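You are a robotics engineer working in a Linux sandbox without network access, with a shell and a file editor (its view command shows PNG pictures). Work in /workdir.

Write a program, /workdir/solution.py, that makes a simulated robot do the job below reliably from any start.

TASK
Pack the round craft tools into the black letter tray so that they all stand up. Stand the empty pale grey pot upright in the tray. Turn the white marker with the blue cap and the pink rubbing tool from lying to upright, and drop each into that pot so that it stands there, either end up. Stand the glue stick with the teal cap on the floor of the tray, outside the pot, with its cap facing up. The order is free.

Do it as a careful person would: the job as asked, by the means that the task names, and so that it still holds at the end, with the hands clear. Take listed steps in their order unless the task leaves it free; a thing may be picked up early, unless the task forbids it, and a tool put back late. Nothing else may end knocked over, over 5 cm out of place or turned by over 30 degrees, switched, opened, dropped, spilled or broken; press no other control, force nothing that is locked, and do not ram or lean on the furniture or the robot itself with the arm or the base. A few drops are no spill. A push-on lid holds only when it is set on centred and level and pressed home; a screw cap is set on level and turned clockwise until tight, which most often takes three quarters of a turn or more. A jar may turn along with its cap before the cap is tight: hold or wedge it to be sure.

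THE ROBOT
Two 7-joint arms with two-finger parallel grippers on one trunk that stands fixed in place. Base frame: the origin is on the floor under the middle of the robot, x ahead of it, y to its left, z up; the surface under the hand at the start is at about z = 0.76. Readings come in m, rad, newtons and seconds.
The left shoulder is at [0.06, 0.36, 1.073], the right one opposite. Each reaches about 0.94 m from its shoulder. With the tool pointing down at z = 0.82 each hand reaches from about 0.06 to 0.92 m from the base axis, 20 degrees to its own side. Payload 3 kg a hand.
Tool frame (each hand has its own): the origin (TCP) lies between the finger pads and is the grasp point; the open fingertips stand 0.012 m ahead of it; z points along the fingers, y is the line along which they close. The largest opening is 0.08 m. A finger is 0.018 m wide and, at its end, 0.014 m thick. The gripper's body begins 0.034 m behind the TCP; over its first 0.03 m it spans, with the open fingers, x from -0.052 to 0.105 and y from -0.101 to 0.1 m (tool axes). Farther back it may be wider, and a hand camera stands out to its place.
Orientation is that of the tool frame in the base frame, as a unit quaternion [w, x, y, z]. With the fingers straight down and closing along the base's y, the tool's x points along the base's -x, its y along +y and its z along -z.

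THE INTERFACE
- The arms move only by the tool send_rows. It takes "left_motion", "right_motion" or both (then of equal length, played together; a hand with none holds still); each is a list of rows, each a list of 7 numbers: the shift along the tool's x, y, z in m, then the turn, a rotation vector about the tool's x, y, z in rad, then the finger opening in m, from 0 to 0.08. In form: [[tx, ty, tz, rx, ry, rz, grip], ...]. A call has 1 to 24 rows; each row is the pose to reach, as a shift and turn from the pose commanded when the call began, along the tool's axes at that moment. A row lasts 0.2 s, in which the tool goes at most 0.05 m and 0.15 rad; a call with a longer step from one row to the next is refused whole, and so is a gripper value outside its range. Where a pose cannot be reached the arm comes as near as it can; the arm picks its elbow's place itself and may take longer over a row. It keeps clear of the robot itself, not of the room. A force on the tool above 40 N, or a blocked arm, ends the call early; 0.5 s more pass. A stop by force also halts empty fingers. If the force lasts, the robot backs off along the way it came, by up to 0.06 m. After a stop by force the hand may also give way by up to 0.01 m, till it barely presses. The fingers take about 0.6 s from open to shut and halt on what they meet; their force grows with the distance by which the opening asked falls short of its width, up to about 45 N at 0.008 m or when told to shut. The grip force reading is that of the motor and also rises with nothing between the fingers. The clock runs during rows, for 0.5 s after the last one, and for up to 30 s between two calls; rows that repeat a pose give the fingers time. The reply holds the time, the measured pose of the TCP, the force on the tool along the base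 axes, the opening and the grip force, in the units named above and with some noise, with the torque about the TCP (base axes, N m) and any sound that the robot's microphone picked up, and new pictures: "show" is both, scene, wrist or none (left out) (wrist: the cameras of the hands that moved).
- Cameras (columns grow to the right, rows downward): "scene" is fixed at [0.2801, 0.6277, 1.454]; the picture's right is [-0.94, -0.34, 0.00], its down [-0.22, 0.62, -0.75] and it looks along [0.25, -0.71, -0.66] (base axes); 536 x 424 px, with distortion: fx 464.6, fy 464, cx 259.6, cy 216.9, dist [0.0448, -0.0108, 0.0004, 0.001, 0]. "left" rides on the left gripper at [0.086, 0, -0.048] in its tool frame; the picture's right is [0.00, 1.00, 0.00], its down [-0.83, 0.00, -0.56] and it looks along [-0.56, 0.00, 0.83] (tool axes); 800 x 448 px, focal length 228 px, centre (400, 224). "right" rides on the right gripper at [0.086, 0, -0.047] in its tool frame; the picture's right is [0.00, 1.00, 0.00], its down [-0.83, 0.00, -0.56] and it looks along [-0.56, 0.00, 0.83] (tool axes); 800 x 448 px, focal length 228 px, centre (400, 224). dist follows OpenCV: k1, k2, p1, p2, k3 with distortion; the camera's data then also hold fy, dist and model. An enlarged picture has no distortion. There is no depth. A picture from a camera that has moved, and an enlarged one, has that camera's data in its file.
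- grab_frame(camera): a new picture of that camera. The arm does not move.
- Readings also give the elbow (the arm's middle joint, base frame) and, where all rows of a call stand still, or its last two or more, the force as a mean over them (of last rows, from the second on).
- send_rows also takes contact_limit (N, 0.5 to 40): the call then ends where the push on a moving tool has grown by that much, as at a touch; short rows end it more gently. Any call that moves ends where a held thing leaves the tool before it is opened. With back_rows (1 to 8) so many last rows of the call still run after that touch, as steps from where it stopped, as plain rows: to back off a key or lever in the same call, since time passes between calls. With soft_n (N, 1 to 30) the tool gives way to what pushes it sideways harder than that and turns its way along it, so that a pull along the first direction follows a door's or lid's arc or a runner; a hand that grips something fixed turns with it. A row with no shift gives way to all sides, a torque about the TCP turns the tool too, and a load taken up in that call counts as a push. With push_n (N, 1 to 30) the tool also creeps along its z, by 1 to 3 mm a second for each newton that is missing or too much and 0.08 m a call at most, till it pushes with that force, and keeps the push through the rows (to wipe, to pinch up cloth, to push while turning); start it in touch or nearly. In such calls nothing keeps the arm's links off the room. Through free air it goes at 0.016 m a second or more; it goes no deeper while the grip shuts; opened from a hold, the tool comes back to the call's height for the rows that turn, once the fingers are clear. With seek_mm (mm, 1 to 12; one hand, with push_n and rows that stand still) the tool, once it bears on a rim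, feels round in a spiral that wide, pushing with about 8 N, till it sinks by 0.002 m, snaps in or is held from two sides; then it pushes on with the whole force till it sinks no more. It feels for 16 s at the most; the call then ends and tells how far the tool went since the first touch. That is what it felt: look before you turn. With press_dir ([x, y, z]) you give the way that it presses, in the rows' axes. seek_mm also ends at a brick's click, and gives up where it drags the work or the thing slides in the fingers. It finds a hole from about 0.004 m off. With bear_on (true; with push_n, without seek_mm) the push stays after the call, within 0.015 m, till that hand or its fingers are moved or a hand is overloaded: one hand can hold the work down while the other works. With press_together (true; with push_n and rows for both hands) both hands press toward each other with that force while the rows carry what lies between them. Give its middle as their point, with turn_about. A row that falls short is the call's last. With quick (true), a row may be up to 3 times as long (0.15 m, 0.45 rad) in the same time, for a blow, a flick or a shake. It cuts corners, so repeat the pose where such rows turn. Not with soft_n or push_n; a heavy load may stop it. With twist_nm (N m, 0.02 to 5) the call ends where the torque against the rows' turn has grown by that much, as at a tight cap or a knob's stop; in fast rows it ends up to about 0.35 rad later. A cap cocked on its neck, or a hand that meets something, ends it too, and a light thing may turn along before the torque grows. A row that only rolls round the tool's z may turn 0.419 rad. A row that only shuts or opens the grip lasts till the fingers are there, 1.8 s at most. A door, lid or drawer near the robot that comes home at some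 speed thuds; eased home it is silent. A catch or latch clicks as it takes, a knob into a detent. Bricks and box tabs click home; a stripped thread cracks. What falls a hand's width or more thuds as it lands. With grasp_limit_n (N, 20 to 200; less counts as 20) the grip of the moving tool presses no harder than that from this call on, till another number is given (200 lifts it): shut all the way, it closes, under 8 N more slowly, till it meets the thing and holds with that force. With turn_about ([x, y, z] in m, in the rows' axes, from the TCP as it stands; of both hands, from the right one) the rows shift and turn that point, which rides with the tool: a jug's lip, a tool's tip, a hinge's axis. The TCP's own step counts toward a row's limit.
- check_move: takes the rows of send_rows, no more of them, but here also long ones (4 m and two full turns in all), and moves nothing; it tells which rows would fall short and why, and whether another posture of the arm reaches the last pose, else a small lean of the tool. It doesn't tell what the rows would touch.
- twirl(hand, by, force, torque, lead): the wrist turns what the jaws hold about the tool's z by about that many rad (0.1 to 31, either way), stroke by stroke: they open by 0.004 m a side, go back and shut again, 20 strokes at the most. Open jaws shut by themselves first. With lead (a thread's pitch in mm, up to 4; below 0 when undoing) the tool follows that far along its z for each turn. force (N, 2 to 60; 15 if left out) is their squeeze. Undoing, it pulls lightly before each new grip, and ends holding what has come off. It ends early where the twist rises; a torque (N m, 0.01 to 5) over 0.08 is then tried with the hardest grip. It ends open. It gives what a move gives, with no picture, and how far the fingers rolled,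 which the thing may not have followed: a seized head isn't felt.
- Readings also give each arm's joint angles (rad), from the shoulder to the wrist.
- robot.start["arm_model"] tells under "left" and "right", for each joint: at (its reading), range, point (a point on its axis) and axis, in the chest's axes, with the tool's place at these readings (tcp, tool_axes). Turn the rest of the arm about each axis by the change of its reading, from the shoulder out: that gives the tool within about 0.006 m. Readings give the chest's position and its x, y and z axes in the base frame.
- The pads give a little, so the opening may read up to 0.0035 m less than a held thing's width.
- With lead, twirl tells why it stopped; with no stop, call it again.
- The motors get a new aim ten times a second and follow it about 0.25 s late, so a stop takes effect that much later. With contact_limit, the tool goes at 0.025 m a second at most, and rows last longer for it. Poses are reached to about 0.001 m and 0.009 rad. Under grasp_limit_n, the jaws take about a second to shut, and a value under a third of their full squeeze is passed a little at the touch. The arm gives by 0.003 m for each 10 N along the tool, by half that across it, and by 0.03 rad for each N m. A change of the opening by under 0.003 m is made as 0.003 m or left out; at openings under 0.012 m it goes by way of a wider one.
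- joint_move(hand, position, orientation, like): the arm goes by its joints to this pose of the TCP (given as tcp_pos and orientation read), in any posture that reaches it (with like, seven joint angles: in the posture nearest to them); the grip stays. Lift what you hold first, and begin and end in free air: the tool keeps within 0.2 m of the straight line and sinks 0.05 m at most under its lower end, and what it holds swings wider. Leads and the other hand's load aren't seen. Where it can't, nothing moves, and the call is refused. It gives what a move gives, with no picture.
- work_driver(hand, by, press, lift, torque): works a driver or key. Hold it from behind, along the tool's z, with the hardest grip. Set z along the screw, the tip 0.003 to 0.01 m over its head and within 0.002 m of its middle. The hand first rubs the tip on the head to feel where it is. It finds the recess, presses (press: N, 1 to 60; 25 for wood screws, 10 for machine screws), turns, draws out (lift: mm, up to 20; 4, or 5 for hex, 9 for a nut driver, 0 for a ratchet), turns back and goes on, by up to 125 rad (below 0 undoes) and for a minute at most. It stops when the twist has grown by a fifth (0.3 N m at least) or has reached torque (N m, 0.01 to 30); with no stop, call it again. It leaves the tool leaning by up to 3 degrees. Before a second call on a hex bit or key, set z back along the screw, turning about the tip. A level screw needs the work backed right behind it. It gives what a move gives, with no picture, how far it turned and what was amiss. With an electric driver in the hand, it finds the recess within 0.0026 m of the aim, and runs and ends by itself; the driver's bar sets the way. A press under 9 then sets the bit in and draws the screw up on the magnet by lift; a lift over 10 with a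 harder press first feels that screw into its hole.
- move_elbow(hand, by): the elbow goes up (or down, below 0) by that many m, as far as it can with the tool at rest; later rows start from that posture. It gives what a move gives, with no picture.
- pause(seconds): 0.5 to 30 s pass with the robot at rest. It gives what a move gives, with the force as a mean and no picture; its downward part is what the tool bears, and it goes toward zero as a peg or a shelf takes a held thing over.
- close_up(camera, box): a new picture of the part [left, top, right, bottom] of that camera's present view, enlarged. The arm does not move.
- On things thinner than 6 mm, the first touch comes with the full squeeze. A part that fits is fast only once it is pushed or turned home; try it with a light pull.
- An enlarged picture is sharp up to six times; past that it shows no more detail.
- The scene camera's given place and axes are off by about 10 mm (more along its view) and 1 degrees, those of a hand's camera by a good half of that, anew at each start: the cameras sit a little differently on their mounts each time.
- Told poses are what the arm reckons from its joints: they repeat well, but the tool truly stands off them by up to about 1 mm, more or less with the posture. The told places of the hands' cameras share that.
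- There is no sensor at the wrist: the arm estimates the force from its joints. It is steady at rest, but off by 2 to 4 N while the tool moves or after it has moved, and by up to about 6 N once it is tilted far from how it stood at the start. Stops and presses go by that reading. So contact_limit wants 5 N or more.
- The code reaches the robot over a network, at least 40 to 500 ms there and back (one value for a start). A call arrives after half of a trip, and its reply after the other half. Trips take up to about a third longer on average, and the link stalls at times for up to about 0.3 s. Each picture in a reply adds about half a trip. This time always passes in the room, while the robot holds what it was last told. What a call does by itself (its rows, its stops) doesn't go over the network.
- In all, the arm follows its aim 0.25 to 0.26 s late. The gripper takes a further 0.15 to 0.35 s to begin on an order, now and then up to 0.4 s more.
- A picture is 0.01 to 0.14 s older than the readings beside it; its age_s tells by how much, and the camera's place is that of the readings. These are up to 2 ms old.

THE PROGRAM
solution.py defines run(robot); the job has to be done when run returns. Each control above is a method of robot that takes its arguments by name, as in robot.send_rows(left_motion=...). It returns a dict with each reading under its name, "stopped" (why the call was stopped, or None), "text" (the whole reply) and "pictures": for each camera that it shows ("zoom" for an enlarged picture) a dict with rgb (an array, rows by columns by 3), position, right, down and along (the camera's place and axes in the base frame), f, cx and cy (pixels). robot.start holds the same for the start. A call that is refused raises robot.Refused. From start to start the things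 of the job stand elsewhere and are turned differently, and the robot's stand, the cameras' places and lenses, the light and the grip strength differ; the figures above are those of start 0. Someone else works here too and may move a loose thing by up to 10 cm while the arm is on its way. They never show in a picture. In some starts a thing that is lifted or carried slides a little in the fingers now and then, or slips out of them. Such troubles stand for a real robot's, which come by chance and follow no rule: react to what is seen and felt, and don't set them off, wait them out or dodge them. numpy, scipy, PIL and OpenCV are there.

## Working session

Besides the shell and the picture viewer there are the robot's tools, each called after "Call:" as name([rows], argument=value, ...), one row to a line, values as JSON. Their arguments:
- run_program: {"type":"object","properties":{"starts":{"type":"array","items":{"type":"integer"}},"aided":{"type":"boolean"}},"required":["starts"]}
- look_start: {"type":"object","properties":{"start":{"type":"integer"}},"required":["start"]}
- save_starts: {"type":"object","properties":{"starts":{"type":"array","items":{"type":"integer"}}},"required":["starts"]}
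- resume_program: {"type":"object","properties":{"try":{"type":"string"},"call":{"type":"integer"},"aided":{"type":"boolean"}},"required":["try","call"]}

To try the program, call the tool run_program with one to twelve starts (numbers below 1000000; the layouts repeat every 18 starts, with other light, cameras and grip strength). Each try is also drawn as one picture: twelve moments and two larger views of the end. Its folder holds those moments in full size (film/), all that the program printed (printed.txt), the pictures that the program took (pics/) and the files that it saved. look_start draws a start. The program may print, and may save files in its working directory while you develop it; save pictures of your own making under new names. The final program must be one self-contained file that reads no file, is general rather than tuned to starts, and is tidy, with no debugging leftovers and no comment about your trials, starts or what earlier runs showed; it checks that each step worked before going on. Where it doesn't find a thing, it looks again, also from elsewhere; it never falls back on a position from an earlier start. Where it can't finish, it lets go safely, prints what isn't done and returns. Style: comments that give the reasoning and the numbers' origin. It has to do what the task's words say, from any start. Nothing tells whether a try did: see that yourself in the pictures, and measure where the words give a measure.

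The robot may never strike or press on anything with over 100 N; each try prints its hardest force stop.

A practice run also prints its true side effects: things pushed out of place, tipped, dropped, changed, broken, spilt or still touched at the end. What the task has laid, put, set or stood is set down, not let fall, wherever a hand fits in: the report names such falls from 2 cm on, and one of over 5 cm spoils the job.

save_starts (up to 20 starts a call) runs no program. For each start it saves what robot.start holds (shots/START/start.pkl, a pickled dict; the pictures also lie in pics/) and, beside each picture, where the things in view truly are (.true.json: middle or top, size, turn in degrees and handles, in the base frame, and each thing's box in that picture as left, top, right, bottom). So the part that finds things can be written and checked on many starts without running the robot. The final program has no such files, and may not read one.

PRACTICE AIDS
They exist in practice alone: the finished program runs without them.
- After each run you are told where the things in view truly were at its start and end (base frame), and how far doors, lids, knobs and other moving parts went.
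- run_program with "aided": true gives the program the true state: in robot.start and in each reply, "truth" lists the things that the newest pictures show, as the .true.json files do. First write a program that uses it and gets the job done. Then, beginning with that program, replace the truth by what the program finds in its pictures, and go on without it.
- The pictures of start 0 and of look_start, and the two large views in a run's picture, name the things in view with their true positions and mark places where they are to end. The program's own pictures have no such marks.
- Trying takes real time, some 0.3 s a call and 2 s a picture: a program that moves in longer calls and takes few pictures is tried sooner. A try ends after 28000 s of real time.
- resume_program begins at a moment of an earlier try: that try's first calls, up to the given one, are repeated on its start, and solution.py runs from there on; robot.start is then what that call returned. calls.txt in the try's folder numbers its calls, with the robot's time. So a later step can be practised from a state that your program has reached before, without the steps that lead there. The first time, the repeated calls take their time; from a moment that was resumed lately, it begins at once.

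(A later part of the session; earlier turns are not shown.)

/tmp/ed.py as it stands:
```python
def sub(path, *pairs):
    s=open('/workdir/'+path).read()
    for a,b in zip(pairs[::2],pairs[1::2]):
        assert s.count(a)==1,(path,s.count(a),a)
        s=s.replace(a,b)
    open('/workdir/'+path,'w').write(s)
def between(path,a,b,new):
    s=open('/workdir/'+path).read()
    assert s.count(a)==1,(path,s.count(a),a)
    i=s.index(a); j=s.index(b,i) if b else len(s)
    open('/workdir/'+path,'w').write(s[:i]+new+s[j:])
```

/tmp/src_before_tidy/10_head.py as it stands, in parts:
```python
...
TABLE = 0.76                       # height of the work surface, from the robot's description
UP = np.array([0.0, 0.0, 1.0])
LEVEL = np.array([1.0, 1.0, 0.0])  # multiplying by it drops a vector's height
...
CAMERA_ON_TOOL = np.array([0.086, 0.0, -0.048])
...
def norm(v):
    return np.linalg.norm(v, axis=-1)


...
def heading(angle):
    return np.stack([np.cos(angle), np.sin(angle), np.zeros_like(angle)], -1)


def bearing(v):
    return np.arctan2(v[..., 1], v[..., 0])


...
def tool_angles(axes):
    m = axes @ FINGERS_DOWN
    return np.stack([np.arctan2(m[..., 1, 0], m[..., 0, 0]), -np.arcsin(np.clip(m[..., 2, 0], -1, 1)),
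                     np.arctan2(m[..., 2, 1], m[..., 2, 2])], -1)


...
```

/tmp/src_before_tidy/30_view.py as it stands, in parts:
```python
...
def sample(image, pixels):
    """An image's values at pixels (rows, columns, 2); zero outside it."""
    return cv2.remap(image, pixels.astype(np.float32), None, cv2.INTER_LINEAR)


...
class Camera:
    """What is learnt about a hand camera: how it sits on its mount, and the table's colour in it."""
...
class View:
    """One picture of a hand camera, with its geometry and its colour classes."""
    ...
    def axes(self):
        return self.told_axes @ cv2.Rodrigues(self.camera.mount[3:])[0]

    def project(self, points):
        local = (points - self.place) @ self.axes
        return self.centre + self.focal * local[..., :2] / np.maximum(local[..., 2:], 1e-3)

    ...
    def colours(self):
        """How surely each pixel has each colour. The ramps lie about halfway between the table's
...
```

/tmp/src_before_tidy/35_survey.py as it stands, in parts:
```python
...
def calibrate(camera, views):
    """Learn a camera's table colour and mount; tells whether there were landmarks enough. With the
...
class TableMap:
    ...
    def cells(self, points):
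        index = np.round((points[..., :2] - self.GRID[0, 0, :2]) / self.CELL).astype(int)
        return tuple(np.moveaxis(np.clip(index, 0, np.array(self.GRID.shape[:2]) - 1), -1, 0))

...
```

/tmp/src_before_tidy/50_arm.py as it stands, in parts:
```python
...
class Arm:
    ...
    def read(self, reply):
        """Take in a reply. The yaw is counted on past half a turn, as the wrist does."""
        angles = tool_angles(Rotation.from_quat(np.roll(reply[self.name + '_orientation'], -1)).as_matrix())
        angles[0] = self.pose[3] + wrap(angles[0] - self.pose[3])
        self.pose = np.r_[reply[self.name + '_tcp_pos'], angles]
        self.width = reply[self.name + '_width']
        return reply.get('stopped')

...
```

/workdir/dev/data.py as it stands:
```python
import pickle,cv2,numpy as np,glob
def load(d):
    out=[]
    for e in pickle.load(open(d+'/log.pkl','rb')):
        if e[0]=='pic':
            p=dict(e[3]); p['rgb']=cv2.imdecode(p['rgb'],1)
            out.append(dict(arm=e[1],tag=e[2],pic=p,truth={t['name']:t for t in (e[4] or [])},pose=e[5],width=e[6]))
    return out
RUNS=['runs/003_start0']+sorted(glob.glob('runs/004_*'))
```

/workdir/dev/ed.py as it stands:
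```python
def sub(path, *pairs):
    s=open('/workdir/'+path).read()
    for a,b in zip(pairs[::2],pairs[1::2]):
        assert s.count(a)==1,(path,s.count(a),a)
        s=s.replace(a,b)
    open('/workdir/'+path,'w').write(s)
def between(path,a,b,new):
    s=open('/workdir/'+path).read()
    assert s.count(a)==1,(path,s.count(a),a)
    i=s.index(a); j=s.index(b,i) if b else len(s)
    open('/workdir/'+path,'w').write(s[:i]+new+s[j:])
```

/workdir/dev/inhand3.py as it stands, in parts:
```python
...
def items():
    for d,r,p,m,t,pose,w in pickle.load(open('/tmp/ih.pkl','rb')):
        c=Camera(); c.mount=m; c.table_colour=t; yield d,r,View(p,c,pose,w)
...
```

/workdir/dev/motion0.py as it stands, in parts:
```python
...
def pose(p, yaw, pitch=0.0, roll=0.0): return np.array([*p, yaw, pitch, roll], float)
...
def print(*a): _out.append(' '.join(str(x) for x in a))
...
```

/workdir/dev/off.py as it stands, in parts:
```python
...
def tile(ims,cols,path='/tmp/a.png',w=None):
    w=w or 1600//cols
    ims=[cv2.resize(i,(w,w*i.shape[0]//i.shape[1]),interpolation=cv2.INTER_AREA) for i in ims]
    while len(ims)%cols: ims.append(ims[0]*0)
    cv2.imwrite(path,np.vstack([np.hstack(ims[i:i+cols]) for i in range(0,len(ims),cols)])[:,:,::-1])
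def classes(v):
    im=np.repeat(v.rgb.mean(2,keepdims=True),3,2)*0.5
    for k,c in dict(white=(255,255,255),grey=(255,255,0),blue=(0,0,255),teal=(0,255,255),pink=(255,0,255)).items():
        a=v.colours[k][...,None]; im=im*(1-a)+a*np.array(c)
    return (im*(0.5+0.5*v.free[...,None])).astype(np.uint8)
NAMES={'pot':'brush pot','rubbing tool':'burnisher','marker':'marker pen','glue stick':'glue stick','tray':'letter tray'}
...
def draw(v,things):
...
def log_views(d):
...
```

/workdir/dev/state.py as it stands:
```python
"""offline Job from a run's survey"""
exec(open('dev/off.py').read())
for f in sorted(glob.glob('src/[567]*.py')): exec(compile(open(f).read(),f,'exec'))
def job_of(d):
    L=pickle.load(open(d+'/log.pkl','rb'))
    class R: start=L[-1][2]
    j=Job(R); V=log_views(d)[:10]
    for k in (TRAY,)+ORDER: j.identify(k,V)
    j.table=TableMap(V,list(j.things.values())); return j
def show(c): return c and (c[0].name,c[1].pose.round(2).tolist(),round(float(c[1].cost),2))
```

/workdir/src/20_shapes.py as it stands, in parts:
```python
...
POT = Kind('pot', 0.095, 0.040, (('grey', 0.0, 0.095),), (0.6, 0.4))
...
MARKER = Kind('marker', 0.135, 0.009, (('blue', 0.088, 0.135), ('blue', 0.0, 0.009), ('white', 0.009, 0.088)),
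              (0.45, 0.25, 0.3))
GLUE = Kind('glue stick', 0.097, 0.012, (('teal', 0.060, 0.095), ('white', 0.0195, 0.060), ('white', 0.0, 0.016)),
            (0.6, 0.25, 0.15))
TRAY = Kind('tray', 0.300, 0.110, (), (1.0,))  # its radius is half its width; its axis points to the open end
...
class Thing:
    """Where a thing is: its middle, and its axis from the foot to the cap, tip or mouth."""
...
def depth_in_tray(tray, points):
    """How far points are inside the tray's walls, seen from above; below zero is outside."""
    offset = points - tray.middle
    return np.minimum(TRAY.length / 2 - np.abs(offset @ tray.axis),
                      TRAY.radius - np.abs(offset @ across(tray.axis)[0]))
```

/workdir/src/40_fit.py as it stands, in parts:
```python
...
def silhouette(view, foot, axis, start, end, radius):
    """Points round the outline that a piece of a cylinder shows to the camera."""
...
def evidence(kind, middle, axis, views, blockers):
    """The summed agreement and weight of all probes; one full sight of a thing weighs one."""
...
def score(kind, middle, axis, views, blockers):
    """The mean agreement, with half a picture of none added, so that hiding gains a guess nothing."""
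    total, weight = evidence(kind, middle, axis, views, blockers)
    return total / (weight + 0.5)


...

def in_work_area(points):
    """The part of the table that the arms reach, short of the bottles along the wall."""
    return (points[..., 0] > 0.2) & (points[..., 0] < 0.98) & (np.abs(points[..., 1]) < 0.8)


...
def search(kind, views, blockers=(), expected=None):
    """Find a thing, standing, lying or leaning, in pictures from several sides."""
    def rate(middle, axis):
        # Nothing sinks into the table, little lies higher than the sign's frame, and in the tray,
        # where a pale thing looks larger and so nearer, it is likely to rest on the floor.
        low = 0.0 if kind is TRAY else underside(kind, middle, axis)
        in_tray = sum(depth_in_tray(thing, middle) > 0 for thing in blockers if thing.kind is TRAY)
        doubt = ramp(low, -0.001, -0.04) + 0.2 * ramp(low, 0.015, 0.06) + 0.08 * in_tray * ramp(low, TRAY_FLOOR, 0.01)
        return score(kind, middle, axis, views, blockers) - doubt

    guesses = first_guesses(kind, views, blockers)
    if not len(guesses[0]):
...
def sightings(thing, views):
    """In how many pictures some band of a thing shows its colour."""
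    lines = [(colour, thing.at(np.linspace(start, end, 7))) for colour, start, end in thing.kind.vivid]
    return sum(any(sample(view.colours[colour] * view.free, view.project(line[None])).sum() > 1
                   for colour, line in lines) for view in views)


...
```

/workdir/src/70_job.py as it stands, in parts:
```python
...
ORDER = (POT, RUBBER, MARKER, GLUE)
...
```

```bash
cd /workdir && cat dev/off.py; ls runs/016_start129/pics | grep png | tr '\n' ' ' | cut -c1-900; echo; cat runs/016_start129/pics/004_left.json; echo; sed -n '1,8p;125,175p' runs/016_start129/calls.txt | cut -c1-150
```

```text
import sys,time; sys.path.insert(0,'dev')
from data import *
for f in sorted(glob.glob('src/[1-4]*.py')): exec(compile(open(f).read(),f,'exec'))
np.set_printoptions(suppress=True,linewidth=200,precision=3)
def views_of(d):
    CAL=pickle.load(open('dev/CAL.pkl','rb'))
    G=table_grid((.42,.66),(-.1,.5),.01)
    D=load(d)
    for arm in ['right','left']:
        c=Camera(); c.mount=CAL[d,arm][:6].copy()
        E=[e for e in D if e['arm']==arm]
        for e in E: e['view']=View(e['pic'],c,e['pose'],e['width'])
        V=[e['view'] for e in E]
        c.table_colour=np.median(np.vstack([sample(v.rgb.astype(np.float32),v.project(G))[sample(v.free,v.project(G))>0.99] for v in V[:5]]),0)
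    return D
def tile(ims,cols,path='/tmp/a.png',w=None):
    w=w or 1600//cols
    ims=[cv2.resize(i,(w,w*i.shape[0]//i.shape[1]),interpolation=cv2.INTER_AREA) for i in ims]
    while len(ims)%cols: ims.append(ims[0]*0)
    cv2.imwrite(path,np.vstack([np.hstack(ims[i:i+cols]) for i in range(0,len(ims),cols)])[:,:,::-1])
def classes(v):
    im=np.repeat(v.rgb.mean(2,keepdims=True),3,2)*0.5
    for k,c in dict(white=(255,255,255),grey=(255,255,0),blue=(0,0,255),teal=(0,255,255),pink=(255,0,255)).items():
        a=v.colours[k][...,None]; im=im*(1-a)+a*np.array(c)
    return (im*(0.5+0.5*v.free[...,None])).astype(np.uint8)
NAMES={'pot':'brush pot','rubbing tool':'burnisher','marker':'marker pen','glue stick':'glue stick','tray':'letter tray'}
def err(t,tr):
    c=np.array(tr['centre'])
    if t.kind is TRAY:
        return np.r_[(t.middle-c)[:2]*1000,np.degrees(wrap(bearing(t.axis)-np.radians(tr['yaw']-90)))].round(0)
    if t.kind in (POT,GLUE): return np.r_[(t.middle-c)*1000,np.degrees(t.tilt)-tr['tilt']].round(0)
    return np.r_[(t.middle-c)*1000,np.degrees(wrap(bearing(t.axis)-np.radians(tr['yaw'])))*np.sin(t.tilt)].round(0)
def draw(v,things):
    im=v.rgb.copy()
    for t in things:
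        if t is None: continue
        if t.kind is TRAY:
            P=t.surface(0.01); P=P[(P[:,2]>TABLE+.06)|(P[:,2]<TABLE+.001)]
            for u in v.project(P):
                if np.abs(u).max()<2000: cv2.circle(im,tuple(u.round().astype(int)),1,(0,255,0),-1)
            continue
        for s0,s1 in [(0,t.kind.length)]+[b[1:] for b in t.kind.bands]+[(t.kind.length-1e-4,t.kind.length)]:
            u=v.project(silhouette(v,t.at(0.0)[None],t.axis[None],s0,s1,t.kind.radius))[0]
            if np.abs(u).max()<3000: cv2.polylines(im,[(u*16).round().astype(np.int32)],True,(255,0,0),1,cv2.LINE_AA,4)
    return im
def log_views(d):
    L=pickle.load(open(d+'/log.pkl','rb')); C={}
    for a,(m,t) in L[-1][1].items():
        C[a]=Camera(); C[a].mount=m; C[a].table_colour=t
    out=[]
    for e in L[:-1]:
        p=dict(e[3]); p['rgb']=cv2.imdecode(p['rgb'],1)
        v=View(p,C[e[1]],e[5],e[6]); v.tag=e[2]; v.arm=e[1]; v.truth={t['name']:t for t in e[4] or []}; out.append(v)
    return out
000_left.png 000_right.png 000_scene.png 005_left.png 007_left.png 010_left.png 012_left.png 015_left.png 020_right.png 023_right.png 025_right.png 028_right.png 030_right.png 037_left.png 039_left.png 042_left.png 047_left.png 050_left.png 062_right.png 065_right.png 067_right.png 070_right.png 076_left.png 078_left.png 081_left.png 085_left.png 089_left.png 091_left.png 104_right.png 106_right.png 108_right.png 110_right.png 117_left.png 120_left.png 122_left.png 126_left.png 135_left.png 138_left.png 140_left.png 142_left.png 149_right.png 151_right.png 157_right.png 159_right.png 161_right.png 163_right.png 169_right.png 171_right.png 173_right.png 178_right.png 180_right.png 190_right.png 192_right.png 195_right.png 197_right.png 202_right.png 207_right.png 209_right.png 211_right.png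 214_right.png 218_right.png 220_right.png 222_right.png 231_right.png 233_right.png 235_right.png 2


1 3.1 s joint_move
2 4.0 s send_rows
3 5.3 s joint_move
4 5.5 s grab_frame
5 8.2 s joint_move
6 8.4 s grab_frame
7 11.2 s joint_move
8 11.4 s grab_frame
125 231.8 s grab_frame
126 233.6 s send_rows
127 235.2 s send_rows
128 236.9 s joint_move
129 237.8 s send_rows
130 238.0 s grab_frame
131 239.4 s send_rows
132 239.6 s grab_frame
133 241.6 s send_rows
134 241.8 s grab_frame
135 244.6 s send_rows
136 244.8 s grab_frame
137 247.8 s send_rows
138 248.6 s send_rows
139 251.8 s joint_move
140 253.2 s send_rows
141 253.4 s grab_frame
142 257.3 s send_rows
143 257.4 s grab_frame
144 260.1 s send_rows
145 260.3 s grab_frame
146 262.2 s send_rows
147 264.0 s send_rows
148 265.5 s send_rows
149 265.7 s grab_frame
150 271.7 s send_rows
151 271.9 s grab_frame
152 273.2 s send_rows
153 277.9 s send_rows
154 280.2 s send_rows
155 281.5 s send_rows
156 283.2 s send_rows
157 284.3 s send_rows
158 288.8 s joint_move
159 289.7 s send_rows
160 289.9 s grab_frame
161 291.8 s send_rows
162 292.0 s grab_frame
163 293.8 s send_rows
164 293.9 s grab_frame
165 295.9 s send_rows
166 296.1 s grab_frame
167 311.4 s send_rows
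168 314.8 s joint_move
169 316.2 s send_rows
170 316.4 s grab_frame
171 318.2 s send_rows
172 319.4 s send_rows
173 321.4 s joint_move
174 322.3 s send_rows
175 322.5 s grab_framecat: runs/016_start129/pics/004_left.json: No such file or directory
```

View /workdir/runs/016_start129/film.png

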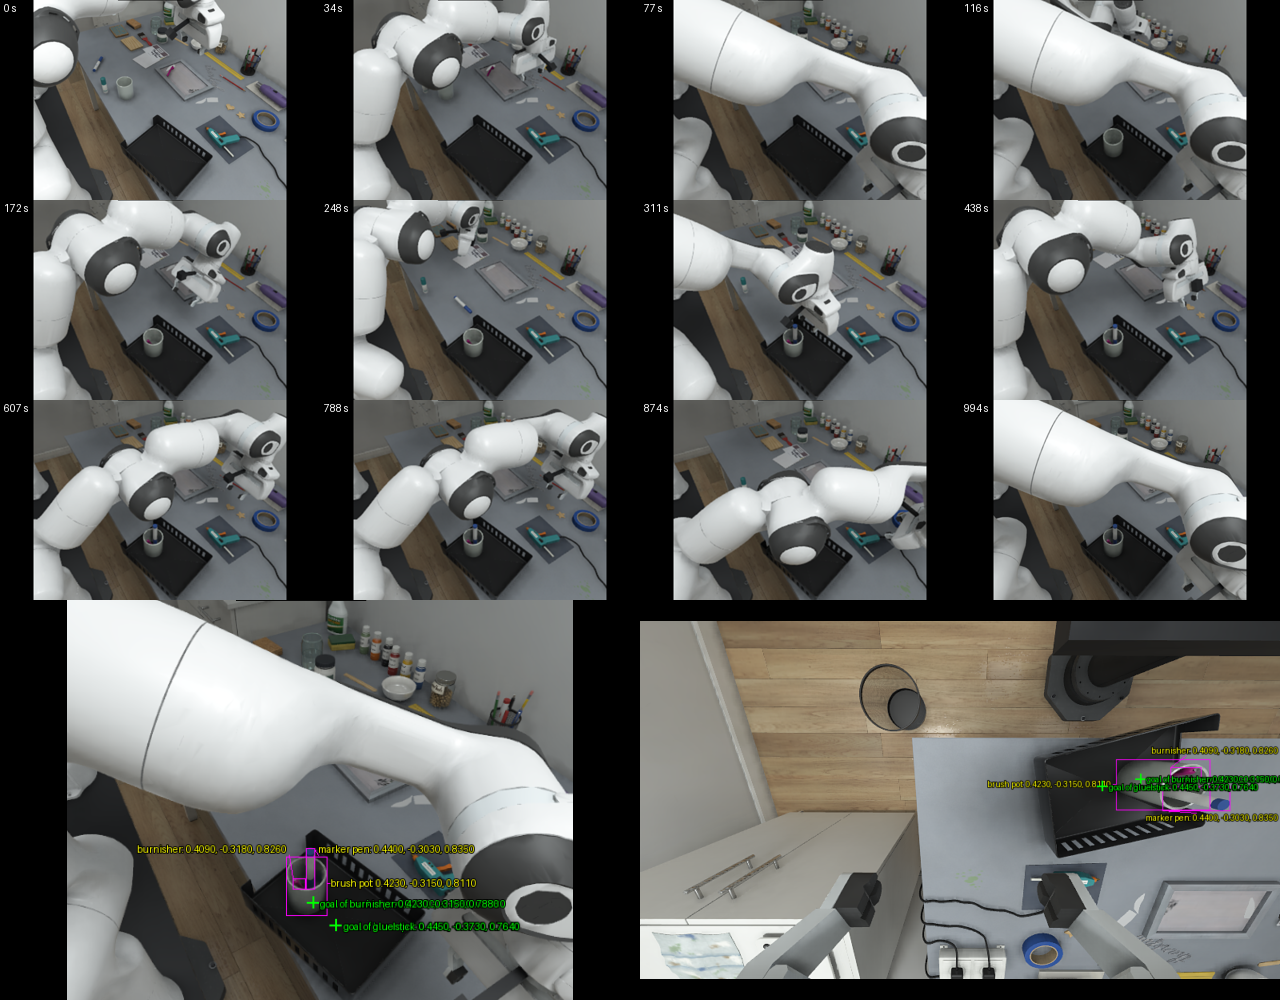

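```bash
cd /workdir && cat runs/016_start129/pics/005_left.json | tr -d ' \n'; echo; cat start0/pics/000_left.json | tr -d ' \n'; echo; cat > dev/plain.py <<'E'
"""views of a plain run, from its pics folder"""
exec(open('dev/state.py').read())
import json,os
def plain_views(d,width=.08):
    C={a:Camera() for a in ('left','right')}; out=[]
    B=np.column_stack([(0,1,0),(-.829,0,-.559),(-.559,0,.829)])
    for f in sorted(glob.glob(d+'/pics/*t.png')):
        n,a=os.path.basename(f)[:-4].split('_')
        if int(n)==0: continue
        p=json.load(open(f[:-3]+'json')); p['rgb']=cv2.imread(f)[:,:,::-1].copy()
        A=np.column_stack([p['right'],p['down'],p['along']])@B.T
        v=View(p,C[a],np.r_[np.array(p['position'])-A@CAMERA_ON_TOOL,tool_angles(A)],width); v.arm=a; v.n=int(n); out.append(v)
    for a,V in (('left',out[:5]),('right',out[5:10])): calibrate(C[a],V)
    return out
def desc(t): return t and f'{t.kind.name[:3]} {t.middle} tilt {np.degrees(t.tilt):.0f} yaw {np.degrees(bearing(t.axis)):.0f} sc {t.score:.2f}'
E
```

```text
{"position":[0.4201,0.2504,1.1594],"right":[-0.0021,1.0,-0.0016],"down":[0.9569,0.0024,0.2904],"along":[0.2904,-0.0008,-0.9569],"f":227.5,"cx":400.0,"cy":224.0,"age_s":0.025}
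{"position":[0.4607,0.174,1.1867],"right":[-0.0008,1.0,0.0013],"down":[0.8277,-0.0001,0.5612],"along":[0.5613,0.0015,-0.8277],"f":227.5,"cx":400.0,"cy":224.0,"age_s":0.089}
```

```bash
cd /workdir && cat > /tmp/t.py <<'E'
exec(open('dev/plain.py').read())
V=plain_views('runs/016_start129'); S=V[:10]
print([ (v.camera.mount*1000,v.camera.table_colour) for v in (S[0],S[5])])
tray=search(TRAY,S); pot=search(POT,S,[tray]); print(desc(tray),desc(pot))
true=Thing(GLUE,np.array([.381,.12,.808]),UP)
print('true',score(GLUE,true.middle,true.axis,S,[tray,pot]))
for i in range(4):
    g=search(GLUE,S,[tray,pot]); print(desc(g),sightings(g,S))
for v in S: print(v.n,np.array(evidence(GLUE,true.middle,true.axis,[v],[tray,pot])).ravel(),np.array(evidence(GLUE,g.middle,g.axis,[v],[tray,pot])).ravel())
print([(v.n,v.pose[:3].round(2).tolist()) for v in V[48:66]])
ims=[]
for p in (true.middle,np.array([.72,-.41,.78])):
  for v in S:
    n=int(v.focal*.16/max(.1,(p-v.place)@v.axes[:,2])); c=tuple(map(float,v.project(p[None])[0].clip(-500,1500)))
    ims.append(np.vstack([cv2.resize(cv2.getRectSubPix(im,(n,n),c),(150,150),interpolation=cv2.INTER_CUBIC) for im in (draw(v,[g]),classes(v))]))
tile(ims,10,w=150)
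E
python /tmp/t.py
```

```text
[(array([ 1.737,  1.531,  0.585,  5.66 , 11.249, -8.472]), array([149.373, 155.624, 160.027], dtype=float32)), (array([ 0.22 , -2.094,  7.315, -3.986, -0.97 , -4.003]), array([117.859, 123.055, 127.969], dtype=float32))]
tra [ 0.447 -0.372  0.76 ] tilt 90 yaw 105 sc 0.68 pot [0.465 0.043 0.808] tilt 0 yaw 0 sc 0.63
true [0.612]
glu [0.381 0.12  0.81 ] tilt 0 yaw 0 sc 0.65 4
glu [0.381 0.12  0.81 ] tilt 0 yaw 0 sc 0.65 4
glu [0.381 0.12  0.81 ] tilt 0 yaw 0 sc 0.65 4
glu [0.381 0.12  0.81 ] tilt 0 yaw 0 sc 0.65 4
5 [0.642 1.   ] [0.637 1.   ]
7 [0.572 0.762] [0.638 0.803]
10 [0. 0.] [0. 0.]
12 [0.57  0.862] [0.635 0.865]
15 [0. 0.] [0. 0.]
20 [0.627 0.814] [0.667 0.818]
23 [0. 0.] [0. 0.]
25 [0. 0.] [0. 0.]
28 [0. 0.] [0. 0.]
30 [0. 0.] [0. 0.]
[(190, [0.5, -0.29, 0.99]), (192, [0.51, -0.17, 0.98]), (195, [0.58, -0.34, 0.97]), (197, [0.45, -0.38, 1.01]), (202, [0.67, -0.37, 0.9]), (207, [0.72, -0.4, 0.98]), (209, [0.63, -0.36, 1.01]), (211, [0.7, -0.52, 0.99]), (214, [0.74, -0.37, 1.0]), (218, [0.7, -0.4, 0.95]), (220, [0.7, -0.4, 0.88]), (222, [0.7, -0.4, 0.85]), (231, [0.76, -0.39, 0.99]), (233, [0.74, -0.51, 0.99]), (235, [0.67, -0.35, 1.01]), (237, [0.79, -0.36, 1.0]), (242, [0.69, -0.4, 0.96]), (244, [0.69, -0.4, 0.88])]
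```

View /tmp/a.png

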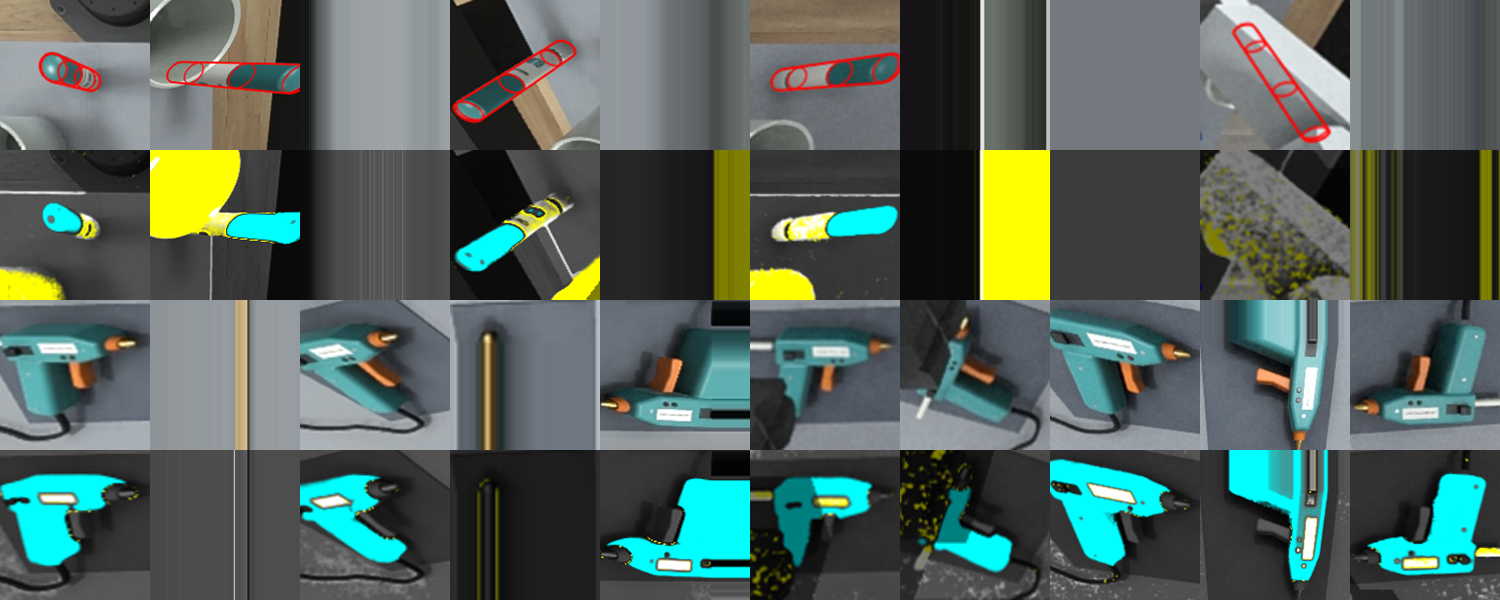

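```bash
cd /workdir && cat > /tmp/t.py <<'E'
exec(open('dev/plain.py').read())
V=plain_views('runs/016_start129'); S=V[:10]; N={v.n:v for v in V}
tray=search(TRAY,S)
true=Thing(GLUE,np.array([.381,.12,.81]),UP)
for ns in [(62,65,67,70),(104,106,108,110),(135,138,140,142),(157,159,161,163),(190,192,195,197),(207,209,211,214),(231,233,235,237)]:
    W=[N[n] for n in ns]
    print(ns,W[0].pose[:3],'true',np.array(evidence(GLUE,true.middle,true.axis,W,[tray])).ravel(),sightings(true,W))
    for e in (true,None):
        g=search(GLUE,W,[tray],e); print('   ',desc(g),g and sightings(g,W),g and np.array([evidence(GLUE,g.middle,g.axis,[v],[tray]) for v in W]).ravel())
ims=[]
for ns in [(190,192,195,197),(207,209,211,214)]:
  W=[N[n] for n in ns]; g=search(GLUE,W,[tray]); p=g.middle
  for v in W:
    n=int(v.focal*.16/max(.1,(p-v.place)@v.axes[:,2])); c=tuple(map(float,v.project(p[None])[0].clip(-500,1500)))
    ims.append(cv2.resize(cv2.getRectSubPix(draw(v,[g]),(n,n),c),(250,250),interpolation=cv2.INTER_CUBIC))
tile(ims,4,w=250)
print(sorted({round(v.pose[2],3) for v in V if v.n>200})[:8])
E
python /tmp/t.py; sed -n '181,200p' runs/016_start129/calls.txt | tr '\n' ';'
```

```text
(62, 65, 67, 70) [ 0.49  -0.295  0.985] true [1.058 1.431] 1
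    glu [0.382 0.12  0.81 ] tilt 0 yaw 0 sc 0.61 1 [0.187 0.246 0.107 0.162 0.867 1.    0.02  0.026]
    glu [0.382 0.121 0.81 ] tilt 0 yaw 0 sc 0.61 1 [0.187 0.246 0.107 0.162 0.867 1.    0.019 0.026]
(104, 106, 108, 110) [ 0.483 -0.314  0.985] true [1.162 1.555] 1
    glu [0.382 0.121 0.809] tilt 0 yaw 0 sc 0.62 1 [0.156 0.209 0.    0.    0.86  1.    0.257 0.345]
    glu [0.382 0.121 0.809] tilt 0 yaw 0 sc 0.62 1 [0.155 0.209 0.    0.    0.86  1.    0.257 0.345]
(135, 138, 140, 142) [ 0.507 -0.095  0.984] true [0.222 0.35 ] 0
    glu [ 0.655 -0.347  0.801] tilt 127 yaw -57 sc 0.48 2 [0.462 0.634 0.398 0.698 0.092 0.133 0.    0.   ]
    glu [ 0.656 -0.347  0.8  ] tilt 128 yaw -58 sc 0.48 2 [0.458 0.624 0.393 0.697 0.105 0.155 0.    0.   ]
(157, 159, 161, 163) [0.522 0.031 0.985] true [2.533 3.349] 3
    glu [0.382 0.122 0.809] tilt 0 yaw 0 sc 0.71 3 [0.824 1.    0.835 1.    0.851 1.    0.236 0.349]
    glu [0.382 0.122 0.809] tilt 0 yaw 0 sc 0.71 3 [0.824 1.    0.835 1.    0.851 1.    0.236 0.349]
(190, 192, 195, 197) [ 0.501 -0.286  0.985] true [1.051 1.407] 1
    glu [0.382 0.121 0.809] tilt 0 yaw 0 sc 0.61 1 [0.185 0.252 0.864 1.    0.072 0.098 0.055 0.065]
    glu [0.382 0.121 0.809] tilt 0 yaw 0 sc 0.61 1 [0.185 0.252 0.864 1.    0.072 0.098 0.055 0.065]
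(207, 209, 211, 214) [ 0.717 -0.402  0.985] true [0. 0.] 0
    glu [ 0.689 -0.414  0.82 ] tilt 19 yaw -74 sc 0.35 3 [0.481 1.    0.542 1.    0.318 1.    0.256 1.   ]
    glu [ 0.681 -0.412  0.824] tilt 17 yaw -127 sc 0.36 2 [0.404 1.    0.462 1.    0.53  1.    0.246 1.   ]
(231, 233, 235, 237) [ 0.76  -0.39   0.985] true [0. 0.] 0
    glu [ 0.691 -0.391  0.819] tilt 152 yaw 104 sc 0.38 3 [0.497 1.    0.454 1.    0.408 1.    0.352 1.   ]
    glu [ 0.688 -0.385  0.816] tilt 161 yaw 103 sc 0.38 4 [0.435 1.    0.449 1.    0.466 1.    0.361 1.   ]
[np.float64(0.836), np.float64(0.838), np.float64(0.847), np.float64(0.848), np.float64(0.849), np.float64(0.851), np.float64(0.852), np.float64(0.853)]
181 330.5 s grab_frame;182 335.7 s send_rows;183 337.6 s joint_move;184 338.7 s send_rows;185 338.9 s grab_frame;186 342.8 s send_rows;187 342.9 s grab_frame;188 345.4 s send_rows;189 345.6 s grab_frame;190 347.5 s send_rows;191 348.8 s send_rows;192 350.2 s send_rows;193 351.9 s send_rows;194 354.0 s send_rows;195 357.1 s joint_move;196 357.9 s send_rows;197 358.1 s grab_frame;198 359.5 s send_rows;199 359.7 s grab_frame;200 361.6 s send_rows;
```

View /tmp/a.png

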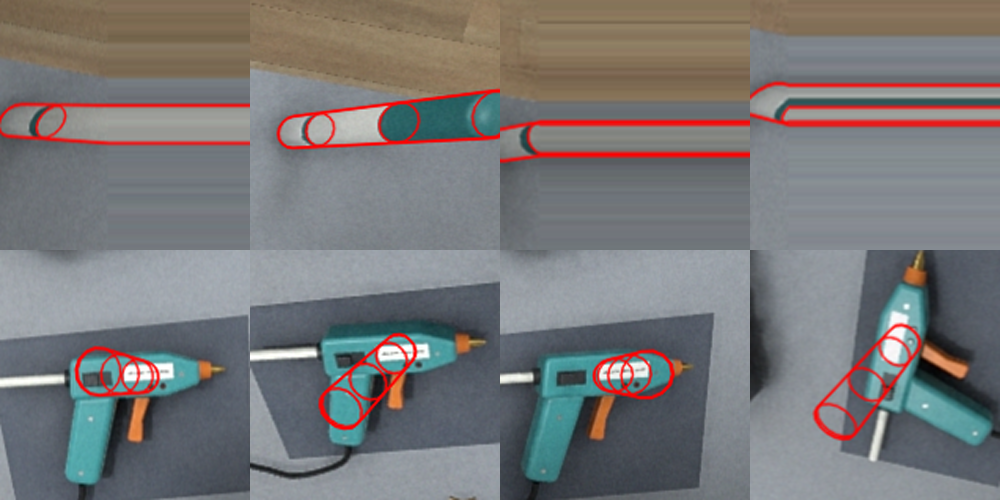

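```bash
cd /workdir && cat > dev/decoy.py <<'E'
"""best true and best false fit of each kind in each group of four close looks"""
exec(open('dev/state.py').read())
import sys
_score=score; AVOID=[None]
def score(kind,m,a,v,b):
    s=_score(kind,m,a,v,b)
    return s if AVOID[0] is None else s-(norm((np.atleast_2d(m)-AVOID[0])*LEVEL)<.13)
out=[]
for d in sys.argv[2:]:
    AVOID[0]=None
    try: j=job_of(d)
    except Exception as e: print(d,e); continue
    V=log_views(d); S=V[:10]; truth={}; groups=[]; cur=[]
    for i,v in enumerate(V):
        truth.update(v.truth)
        cur=cur+[v] if v.tag=='inspect' else []
        if len(cur)==4: groups.append((i,cur,dict(truth))); cur=[]
    for i,W,tr in groups[::2]:
        for k in ORDER:
            if NAMES[k.name] not in tr: continue
            AVOID[0]=np.array(tr[NAMES[k.name]]['centre']); B=[j.things[TRAY]]
            f=search(k,W,B)
            if f is None or f.score<.2: continue
            AVOID[0]=None
            out.append((d[5:],i,k.name[:3],f.score,sightings(f,W),f.middle,f.axis,j.table.to_clutter[j.table.cells(f.mark)],evidence(k,f.middle,f.axis,W,B)[1][0],_score(k,f.middle,f.axis,S,B)[0],sightings(f,S)))
    pickle.dump(out,open(sys.argv[1],'wb'))
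E
ls -d runs/0[01][0-9]_* | sed 's/_start.*//' | uniq -c | tr '\n' ' '
export OMP_NUM_THREADS=1 OPENBLAS_NUM_THREADS=1
(timeout 560 python dev/decoy.py /tmp/d1.pkl runs/013_* &
timeout 560 python dev/decoy.py /tmp/d2.pkl runs/014_* ; wait)
cat > /tmp/t.py <<'E'
import pickle,numpy as np
np.set_printoptions(suppress=True,precision=3,linewidth=200)
R=pickle.load(open('/tmp/d1.pkl','rb'))+pickle.load(open('/tmp/d2.pkl','rb')); print(len(R),len({r[0] for r in R}))
for k in ('pot','rub','mar','glu'):
    for r in sorted([r for r in R if r[2]==k and (r[4]>=2 or k=='pot')],key=lambda r:-r[3])[:9 if k=='glu' else 4]:
        print(r[0],r[1],k,'sc %.2f seen %d'%r[3:5],r[5],'az %.2f clutter %.3f w %.1f survey %.2f/%d'%(r[6][2],*r[7:]))
E
python /tmp/t.py
```

```text
      1 runs/002       1 runs/003       6 runs/004       8 runs/005       4 runs/006       6 runs/007       6 runs/008       1 runs/009       5 runs/010       4 runs/011      12 runs/012      12 runs/013      12 runs/014       6 runs/015      12 runs/016 173 21
014_start77 51 pot sc 0.27 seen 3 [ 0.931 -0.536  0.819] az -0.42 clutter 0.005 w 1.4 survey 0.18/2
014_start85 33 pot sc 0.27 seen 2 [0.818 0.355 0.82 ] az -0.27 clutter 0.000 w 1.6 survey 0.23/1
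014_start87 34 pot sc 0.27 seen 1 [ 0.496 -0.164  0.834] az 0.60 clutter 0.216 w 1.8 survey 0.15/0
013_start73 161 pot sc 0.27 seen 0 [ 0.522 -0.312  0.834] az -0.65 clutter 0.132 w 2.1 survey 0.18/0
014_start109 18 rub sc 0.23 seen 2 [ 0.69  -0.025  0.834] az -0.79 clutter 0.042 w 2.0 survey 0.02/0
014_start88 18 mar sc 0.42 seen 3 [0.546 0.268 0.818] az -0.52 clutter 0.139 w 1.5 survey 0.10/2
013_start80 66 mar sc 0.41 seen 2 [ 0.897 -0.386  0.809] az 0.55 clutter 0.005 w 1.6 survey 0.19/8
013_start89 49 mar sc 0.40 seen 2 [ 0.808 -0.452  0.813] az -0.44 clutter 0.005 w 1.2 survey 0.08/5
014_start100 18 mar sc 0.40 seen 2 [ 0.869 -0.451  0.809] az -0.59 clutter 0.000 w 1.3 survey 0.14/5
014_start109 18 glu sc 0.48 seen 3 [ 0.679 -0.41   0.78 ] az 0.03 clutter 0.000 w 3.0 survey 0.29/6
013_start89 18 glu sc 0.47 seen 3 [ 0.619 -0.41   0.793] az -0.40 clutter 0.000 w 2.4 survey 0.23/7
014_start88 36 glu sc 0.47 seen 2 [ 0.734 -0.413  0.777] az 0.13 clutter 0.000 w 1.9 survey 0.30/8
013_start84 63 glu sc 0.46 seen 4 [ 0.726 -0.409  0.78 ] az -0.17 clutter 0.000 w 3.2 survey 0.32/7
013_start73 36 glu sc 0.46 seen 4 [ 0.682 -0.407  0.776] az 0.01 clutter 0.000 w 3.0 survey 0.30/7
013_start72 36 glu sc 0.46 seen 4 [ 0.731 -0.459  0.779] az 0.17 clutter 0.000 w 3.1 survey 0.27/8
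013_start84 33 glu sc 0.46 seen 4 [ 0.72  -0.373  0.809] az -0.96 clutter 0.000 w 2.9 survey 0.27/8
013_start82 17 glu sc 0.46 seen 4 [ 0.706 -0.391  0.776] az 0.11 clutter 0.000 w 2.9 survey 0.35/7
013_start80 66 glu sc 0.45 seen 4 [ 0.654 -0.387  0.776] az 0.11 clutter 0.005 w 3.1 survey 0.40/7Traceback (most recent call last):
  File "/workdir/dev/decoy.py", line 21, in <module>
    AVOID[0]=np.array(tr[NAMES[k.name]]['centre']); B=[j.things[TRAY]]
                                                       ~~~~~~~~^^^^^^
KeyError: Kind(name='tray', length=0.3, radius=0.11, bands=(), shares=(1.0,))
```

```bash
cd /workdir && cat > /tmp/e.py <<'E'
exec(open('dev/ed.py').read())
sub('src/40_fit.py', '''def in_work_area(points):''', '''def spill(kind, middle, axis, views):
    """The share of a line 8 mm outside a cap's outline that still has the cap's colour. It gives away
    larger things of that colour: the teal glue gun with its white label, and the blue tape."""
    colour, start, end = kind.bands[0]
    foot, coloured, weight = middle - axis * kind.length / 2, 0.0, 0.5
    for view in views:
        pixels = view.project(silhouette(view, foot, axis, start - 0.008, end + 0.008, kind.radius + 0.008))
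        seen = sample(view.free, pixels)
        coloured, weight = coloured + (seen * sample(view.colours[colour], pixels)).mean(1), weight + seen.mean(1)
    return coloured / weight


def in_work_area(points):''',
'''        return score(kind, middle, axis, views, blockers) - doubt

    guesses''', '''        if kind in (MARKER, GLUE):
            doubt += spill(kind, middle, axis, views)
        return score(kind, middle, axis, views, blockers) - doubt

    guesses''')
E
python /tmp/e.py
cat > dev/groups.py <<'E'
"""true and false fits of marker and glue stick in every group of close looks, with and without spill"""
exec(open('dev/state.py').read())
import sys
_score,_spill=score,spill; AVOID=[None]; ON=[1]
def score(kind,m,a,v,b):
    s=_score(kind,m,a,v,b)
    return s if AVOID[0] is None else s-(norm((np.atleast_2d(m)-AVOID[0])*LEVEL)<.2)
def spill(*a): return _spill(*a) if ON[0] else 0
out=[]
for d in sys.argv[2:]:
    V=log_views(d); truth={}; groups=[]; cur=[]
    for i,v in enumerate(V):
        truth.update(v.truth)
        cur=cur+[v] if v.tag=='inspect' else []
        if len(cur)==4: groups.append((i,cur,dict(truth))); cur=[]
        if i==9: groups.append((i,V[:10],dict(truth)))
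    for n,(i,W,tr) in enumerate(groups):
        t=tr['letter tray']; B=[Thing(TRAY,np.r_[t['centre'][:2],TABLE],heading(np.radians(t['yaw']-90)))]
        if tr['brush pot']['tilt']<5: B.append(Thing(POT,np.array(tr['brush pot']['centre']),UP))
        for k in (MARKER,GLUE):
            c=np.array(tr[NAMES[k.name]]['centre'])
            inview=sum(sample(v.free,v.project(c[None,None]))[0,0]>.5 and norm(c-v.place)<.55 for v in W)
            if inview>=3 and norm((c-B[-1].middle)*LEVEL)>.04:
                AVOID[0]=None; r=[]
                for ON[0] in (0,1):
                    f=search(k,W,B); r+=[f.score,norm(f.middle-c)] if f else [0,9]
                out.append(('true',d[5:],i,k.name[:3],*r,c,depth_in_tray(B[0],c)))
            if n%3==1:
                ON[0]=1; AVOID[0]=c; f=search(k,W,B)
                if f: out.append(('false',d[5:],i,k.name[:3],f.score,sightings(f,W),f.middle,evidence(k,f.middle,f.axis,W,B)[1][0]))
    pickle.dump(out,open(sys.argv[1],'wb'))
E
cat > dev/groups_show.py <<'E'
import pickle,numpy as np
np.set_printoptions(suppress=True,precision=3,linewidth=200)
R=pickle.load(open('/tmp/d1.pkl','rb'))+pickle.load(open('/tmp/d2.pkl','rb')); print(len(R),len({r[1] for r in R}))
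for k in ('mar','glu'):
    F=[r for r in R if r[0]=='false' and r[3]==k and r[5]>=2]; print(k,'false',len(F))
    for r in sorted(F,key=lambda r:-r[4])[:6]: print(' ',*r[1:3],'sc %.2f seen %d'%r[4:6],r[6],'w %.1f'%r[7])
    T=[r for r in R if r[0]=='true' and r[3]==k]; A=np.array([r[4:8] for r in T])
    print(k,'true',len(T),'score pct old',np.percentile(A[:,0],[0,5,50]),'new',np.percentile(A[:,2],[0,5,50]),'err old',np.percentile(A[:,1],[50,95]),'new',np.percentile(A[:,3],[50,95]))
    for r in T:
        if max(r[5],r[7])>.008 or r[6]<.45: print(' ',*r[1:3],'old %.2f %.3f new %.2f %.3f'%r[4:8],r[8],'%.3f'%r[9])
E
export OMP_NUM_THREADS=1 OPENBLAS_NUM_THREADS=1
(timeout 560 python dev/groups.py /tmp/d1.pkl runs/013_* &
timeout 560 python dev/groups.py /tmp/d2.pkl runs/014_* ; wait); python dev/groups_show.py
```

```text
322 21
mar false 28
  014_start109 41 sc 0.32 seen 3 [ 0.965 -0.448  0.788] w 0.6
  013_start74 18 sc 0.32 seen 3 [ 0.917 -0.487  0.84 ] w 1.2
  014_start78 63 sc 0.31 seen 2 [ 0.878 -0.368  0.835] w 0.5
  013_start80 66 sc 0.30 seen 2 [ 0.904 -0.449  0.797] w 0.5
  013_start89 18 sc 0.28 seen 2 [ 0.887 -0.411  0.837] w 0.5
  014_start101 42 sc 0.28 seen 3 [ 0.966 -0.4    0.83 ] w 0.7
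mar true 54 score pct old [0.648 0.663 0.72 ] new [0.648 0.664 0.72 ] err old [0.002 0.003] new [0.002 0.003]
glu false 48
  014_start100 45 sc 0.43 seen 2 [ 0.662 -0.381  0.814] w 1.5
  014_start86 15 sc 0.38 seen 2 [ 0.67  -0.295  0.808] w 2.2
  013_start80 66 sc 0.36 seen 4 [ 0.654 -0.385  0.777] w 3.2
  014_start78 46 sc 0.36 seen 4 [ 0.606 -0.343  0.776] w 2.2
  013_start80 19 sc 0.35 seen 4 [ 0.66  -0.368  0.774] w 3.2
  014_start87 68 sc 0.35 seen 2 [ 0.647 -0.384  0.815] w 2.6
glu true 138 score pct old [0.568 0.604 0.66 ] new [0.564 0.604 0.66 ] err old [0.002 0.002] new [0.002 0.002]
```

```bash
cd /workdir && sed -i 's/doubt += spill(kind/doubt += 3 * spill(kind/' src/40_fit.py && grep -l "development" runs/0*/solution.py | xargs grep -l -i "drop\b.*dev\|development: " | sed 's/_start.*//' | uniq -c | tr '\n' ' '; head -c 600 dev/drop.py
export OMP_NUM_THREADS=1 OPENBLAS_NUM_THREADS=1
(timeout 570 python dev/groups.py /tmp/d1.pkl runs/013_start80 runs/011_* runs/010_* runs/012_* &
timeout 570 python dev/groups.py /tmp/d2.pkl runs/014_* runs/008_*; wait) 2>&1 | tail -3; python dev/groups_show.py
```

```text
      6 runs/007       5 runs/010       4 runs/011       6 runs/015 

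# ---- development: deliberate drops over the tray
_dl = Job.deliver
def _deliver(self, arm, final):
    if not hasattr(self, '_drops'):
        self._rng = np.random.default_rng(int(abs(self.robot.start['pictures']['scene']['position'][0]) * 1e5))
        self._drops = set(self._rng.choice(4, 2, replace=False, p=DROP_P))
    if self.held is None or not self.holding(arm) or ORDER.index(self.held.kind) not in self._drops or not final:
        return _dl(self, arm, final)
    k, g, tray = self.held.kind, self._rng, self.things[TRAY]
    for _ in range(300):
        u, v = g.uniform(-.1, .1), g344 17
mar false 37
  014_start78 18 sc 0.33 seen 2 [ 0.893 -0.385  0.835] w 0.7
  014_start109 41 sc 0.32 seen 4 [ 0.967 -0.45   0.786] w 0.6
  014_start78 63 sc 0.29 seen 2 [ 0.895 -0.372  0.84 ] w 0.5
  011_start48 140 sc 0.28 seen 2 [ 1.014 -0.425  0.836] w 0.9
  013_start80 66 sc 0.28 seen 2 [ 0.909 -0.423  0.833] w 0.5
  011_start47 38 sc 0.27 seen 3 [ 0.957 -0.427  0.839] w 1.1
mar true 70 score pct old [0.563 0.643 0.711] new [0.563 0.631 0.711] err old [0.002 0.003] new [0.002 0.003]
glu false 22
  011_start47 81 sc 0.35 seen 2 [ 0.795 -0.382  0.789] w 0.9
  014_start100 45 sc 0.35 seen 2 [ 0.667 -0.376  0.806] w 1.7
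  014_start86 15 sc 0.30 seen 3 [ 0.665 -0.285  0.81 ] w 2.3
  013_start80 66 sc 0.25 seen 4 [ 0.657 -0.367  0.778] w 3.4
  011_start46 144 sc 0.25 seen 3 [ 0.668 -0.367  0.817] w 2.6
  014_start87 68 sc 0.25 seen 2 [ 0.662 -0.376  0.801] w 2.3
glu true 150 score pct old [0.513 0.602 0.674] new [0.512 0.594 0.673] err old [0.002 0.003] new [0.002 0.003]
```

```bash
cd /workdir && cat > /tmp/t.py <<'E'
import glob,re,numpy as np
R={}
for f in sorted(glob.glob('runs/01[0-5]_*/out.txt')):
    L=open(f).read().split('\n')
    for l,nx in zip(L,L[1:]):
        m=re.search(r'#(\d+) search (\w+) .* sc ([-\d.]+) ERR \[([^\]]*)\]',l)
        if m and 'potsearch' not in nx and max(abs(int(x)) for x in m.group(4).split())<12: R.setdefault(m.group(2),[]).append((float(m.group(3)),f[5:-8],m.group(1)))
for k,v in R.items(): print(k,len(v),sorted(v)[:7])
E
python /tmp/t.py
```

```text
tra 60 [(0.31, '013_start91', '9'), (0.32, '015_start91', '9'), (0.36, '013_start91', '19'), (0.37, '012_start55', '9'), (0.38, '013_start91', '29'), (0.39, '012_start55', '19'), (0.39, '013_start73', '9')]
pot 412 [(0.46, '010_start57', '125'), (0.48, '012_start53', '52'), (0.56, '010_start62', '9'), (0.57, '010_start58', '9'), (0.6, '012_start53', '64'), (0.6, '013_start80', '9'), (0.6, '014_start107', '50')]
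rub 177 [(0.46, '010_start57', '181'), (0.51, '010_start57', '100'), (0.51, '010_start57', '160'), (0.51, '010_start57', '188'), (0.51, '010_start57', '262'), (0.51, '010_start62', '53'), (0.52, '010_start57', '146')]
mar 147 [(0.39, '010_start59', '61'), (0.41, '010_start58', '212'), (0.42, '010_start42', '174'), (0.42, '010_start42', '92'), (0.42, '010_start58', '208'), (0.46, '010_start59', '74'), (0.47, '010_start42', '156')]
glu 260 [(0.48, '012_start60', '23'), (0.53, '012_start60', '15'), (0.55, '014_start109', '26'), (0.56, '011_start47', '81'), (0.57, '013_start84', '15'), (0.57, '014_start85', '51'), (0.58, '013_start82', '17')]
```

```bash
cd /workdir && grep "search tra" runs/015_start91/out.txt | cut -c1-140; grep -h "#61 search mar" runs/010_start59/out.txt | cut -c1-140;  grep -h -E "#(212|208) search mar" runs/010_start58/out.txt | cut -c1-140; grep -h -E "#(174|92) search mar" runs/010_start42/out.txt | cut -c1-140; grep -h "search tra" runs/01[2-5]*/out.txt | sed 's/.* sc //' | cut -d' ' -f1 | sort | tr '\n' ' '
```

```text
  33.5   #9 search tra [ 0.462 -0.499  0.76 ] tilt 90 yaw -103 sc 0.32 ERR [ 0 -3] tilt 0 z [0.76, 0.825] seen False
  51.0   #13 search tra [ 0.462 -0.494  0.76 ] tilt 90 yaw -104 sc 0.57 ERR [0 2] tilt 0 z [0.76, 0.825] seen False
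 351.6   #61 search mar [ 0.412 -0.173  0.832] tilt 176 yaw -11 sc 0.39 ERR [ 4  1 -3] tilt 90 z [0.768, 0.903] seen 3
1133.6   #208 search mar [ 0.465 -0.472  0.835] tilt 164 yaw -25 sc 0.42 ERR [-3  3  0] tilt 74 z [0.767, 0.903] seen 4
1147.8   #212 search mar [ 0.465 -0.472  0.835] tilt 164 yaw -26 sc 0.41 ERR [-3  3  0] tilt 74 z [0.767, 0.903] seen 4
 620.6   #92 search mar [ 0.418 -0.243  0.832] tilt 178 yaw -97 sc 0.42 ERR [-2  0 -3] tilt 90 z [0.768, 0.903] seen 4
1219.2   #174 search mar [ 0.436 -0.266  0.827] tilt 30 yaw -118 sc 0.42 ERR [-3  0 -3] tilt 60 z [0.767, 0.893] seen 4
0.31 0.32 0.36 0.37 0.38 0.39 0.39 0.39 0.53 0.55 0.55 0.56 0.57 0.58 0.59 0.59 0.59 0.60 0.60 0.60 0.61 0.61 0.61 0.61 0.62 0.62 0.62 0.62 0.62 0.62 0.62 0.63 0.63 0.63 0.63 0.64 0.64 0.64 0.64 0.64 0.65 0.65 0.65 0.65 0.66 0.66 0.66 0.66 0.67 0.67 0.68 
```

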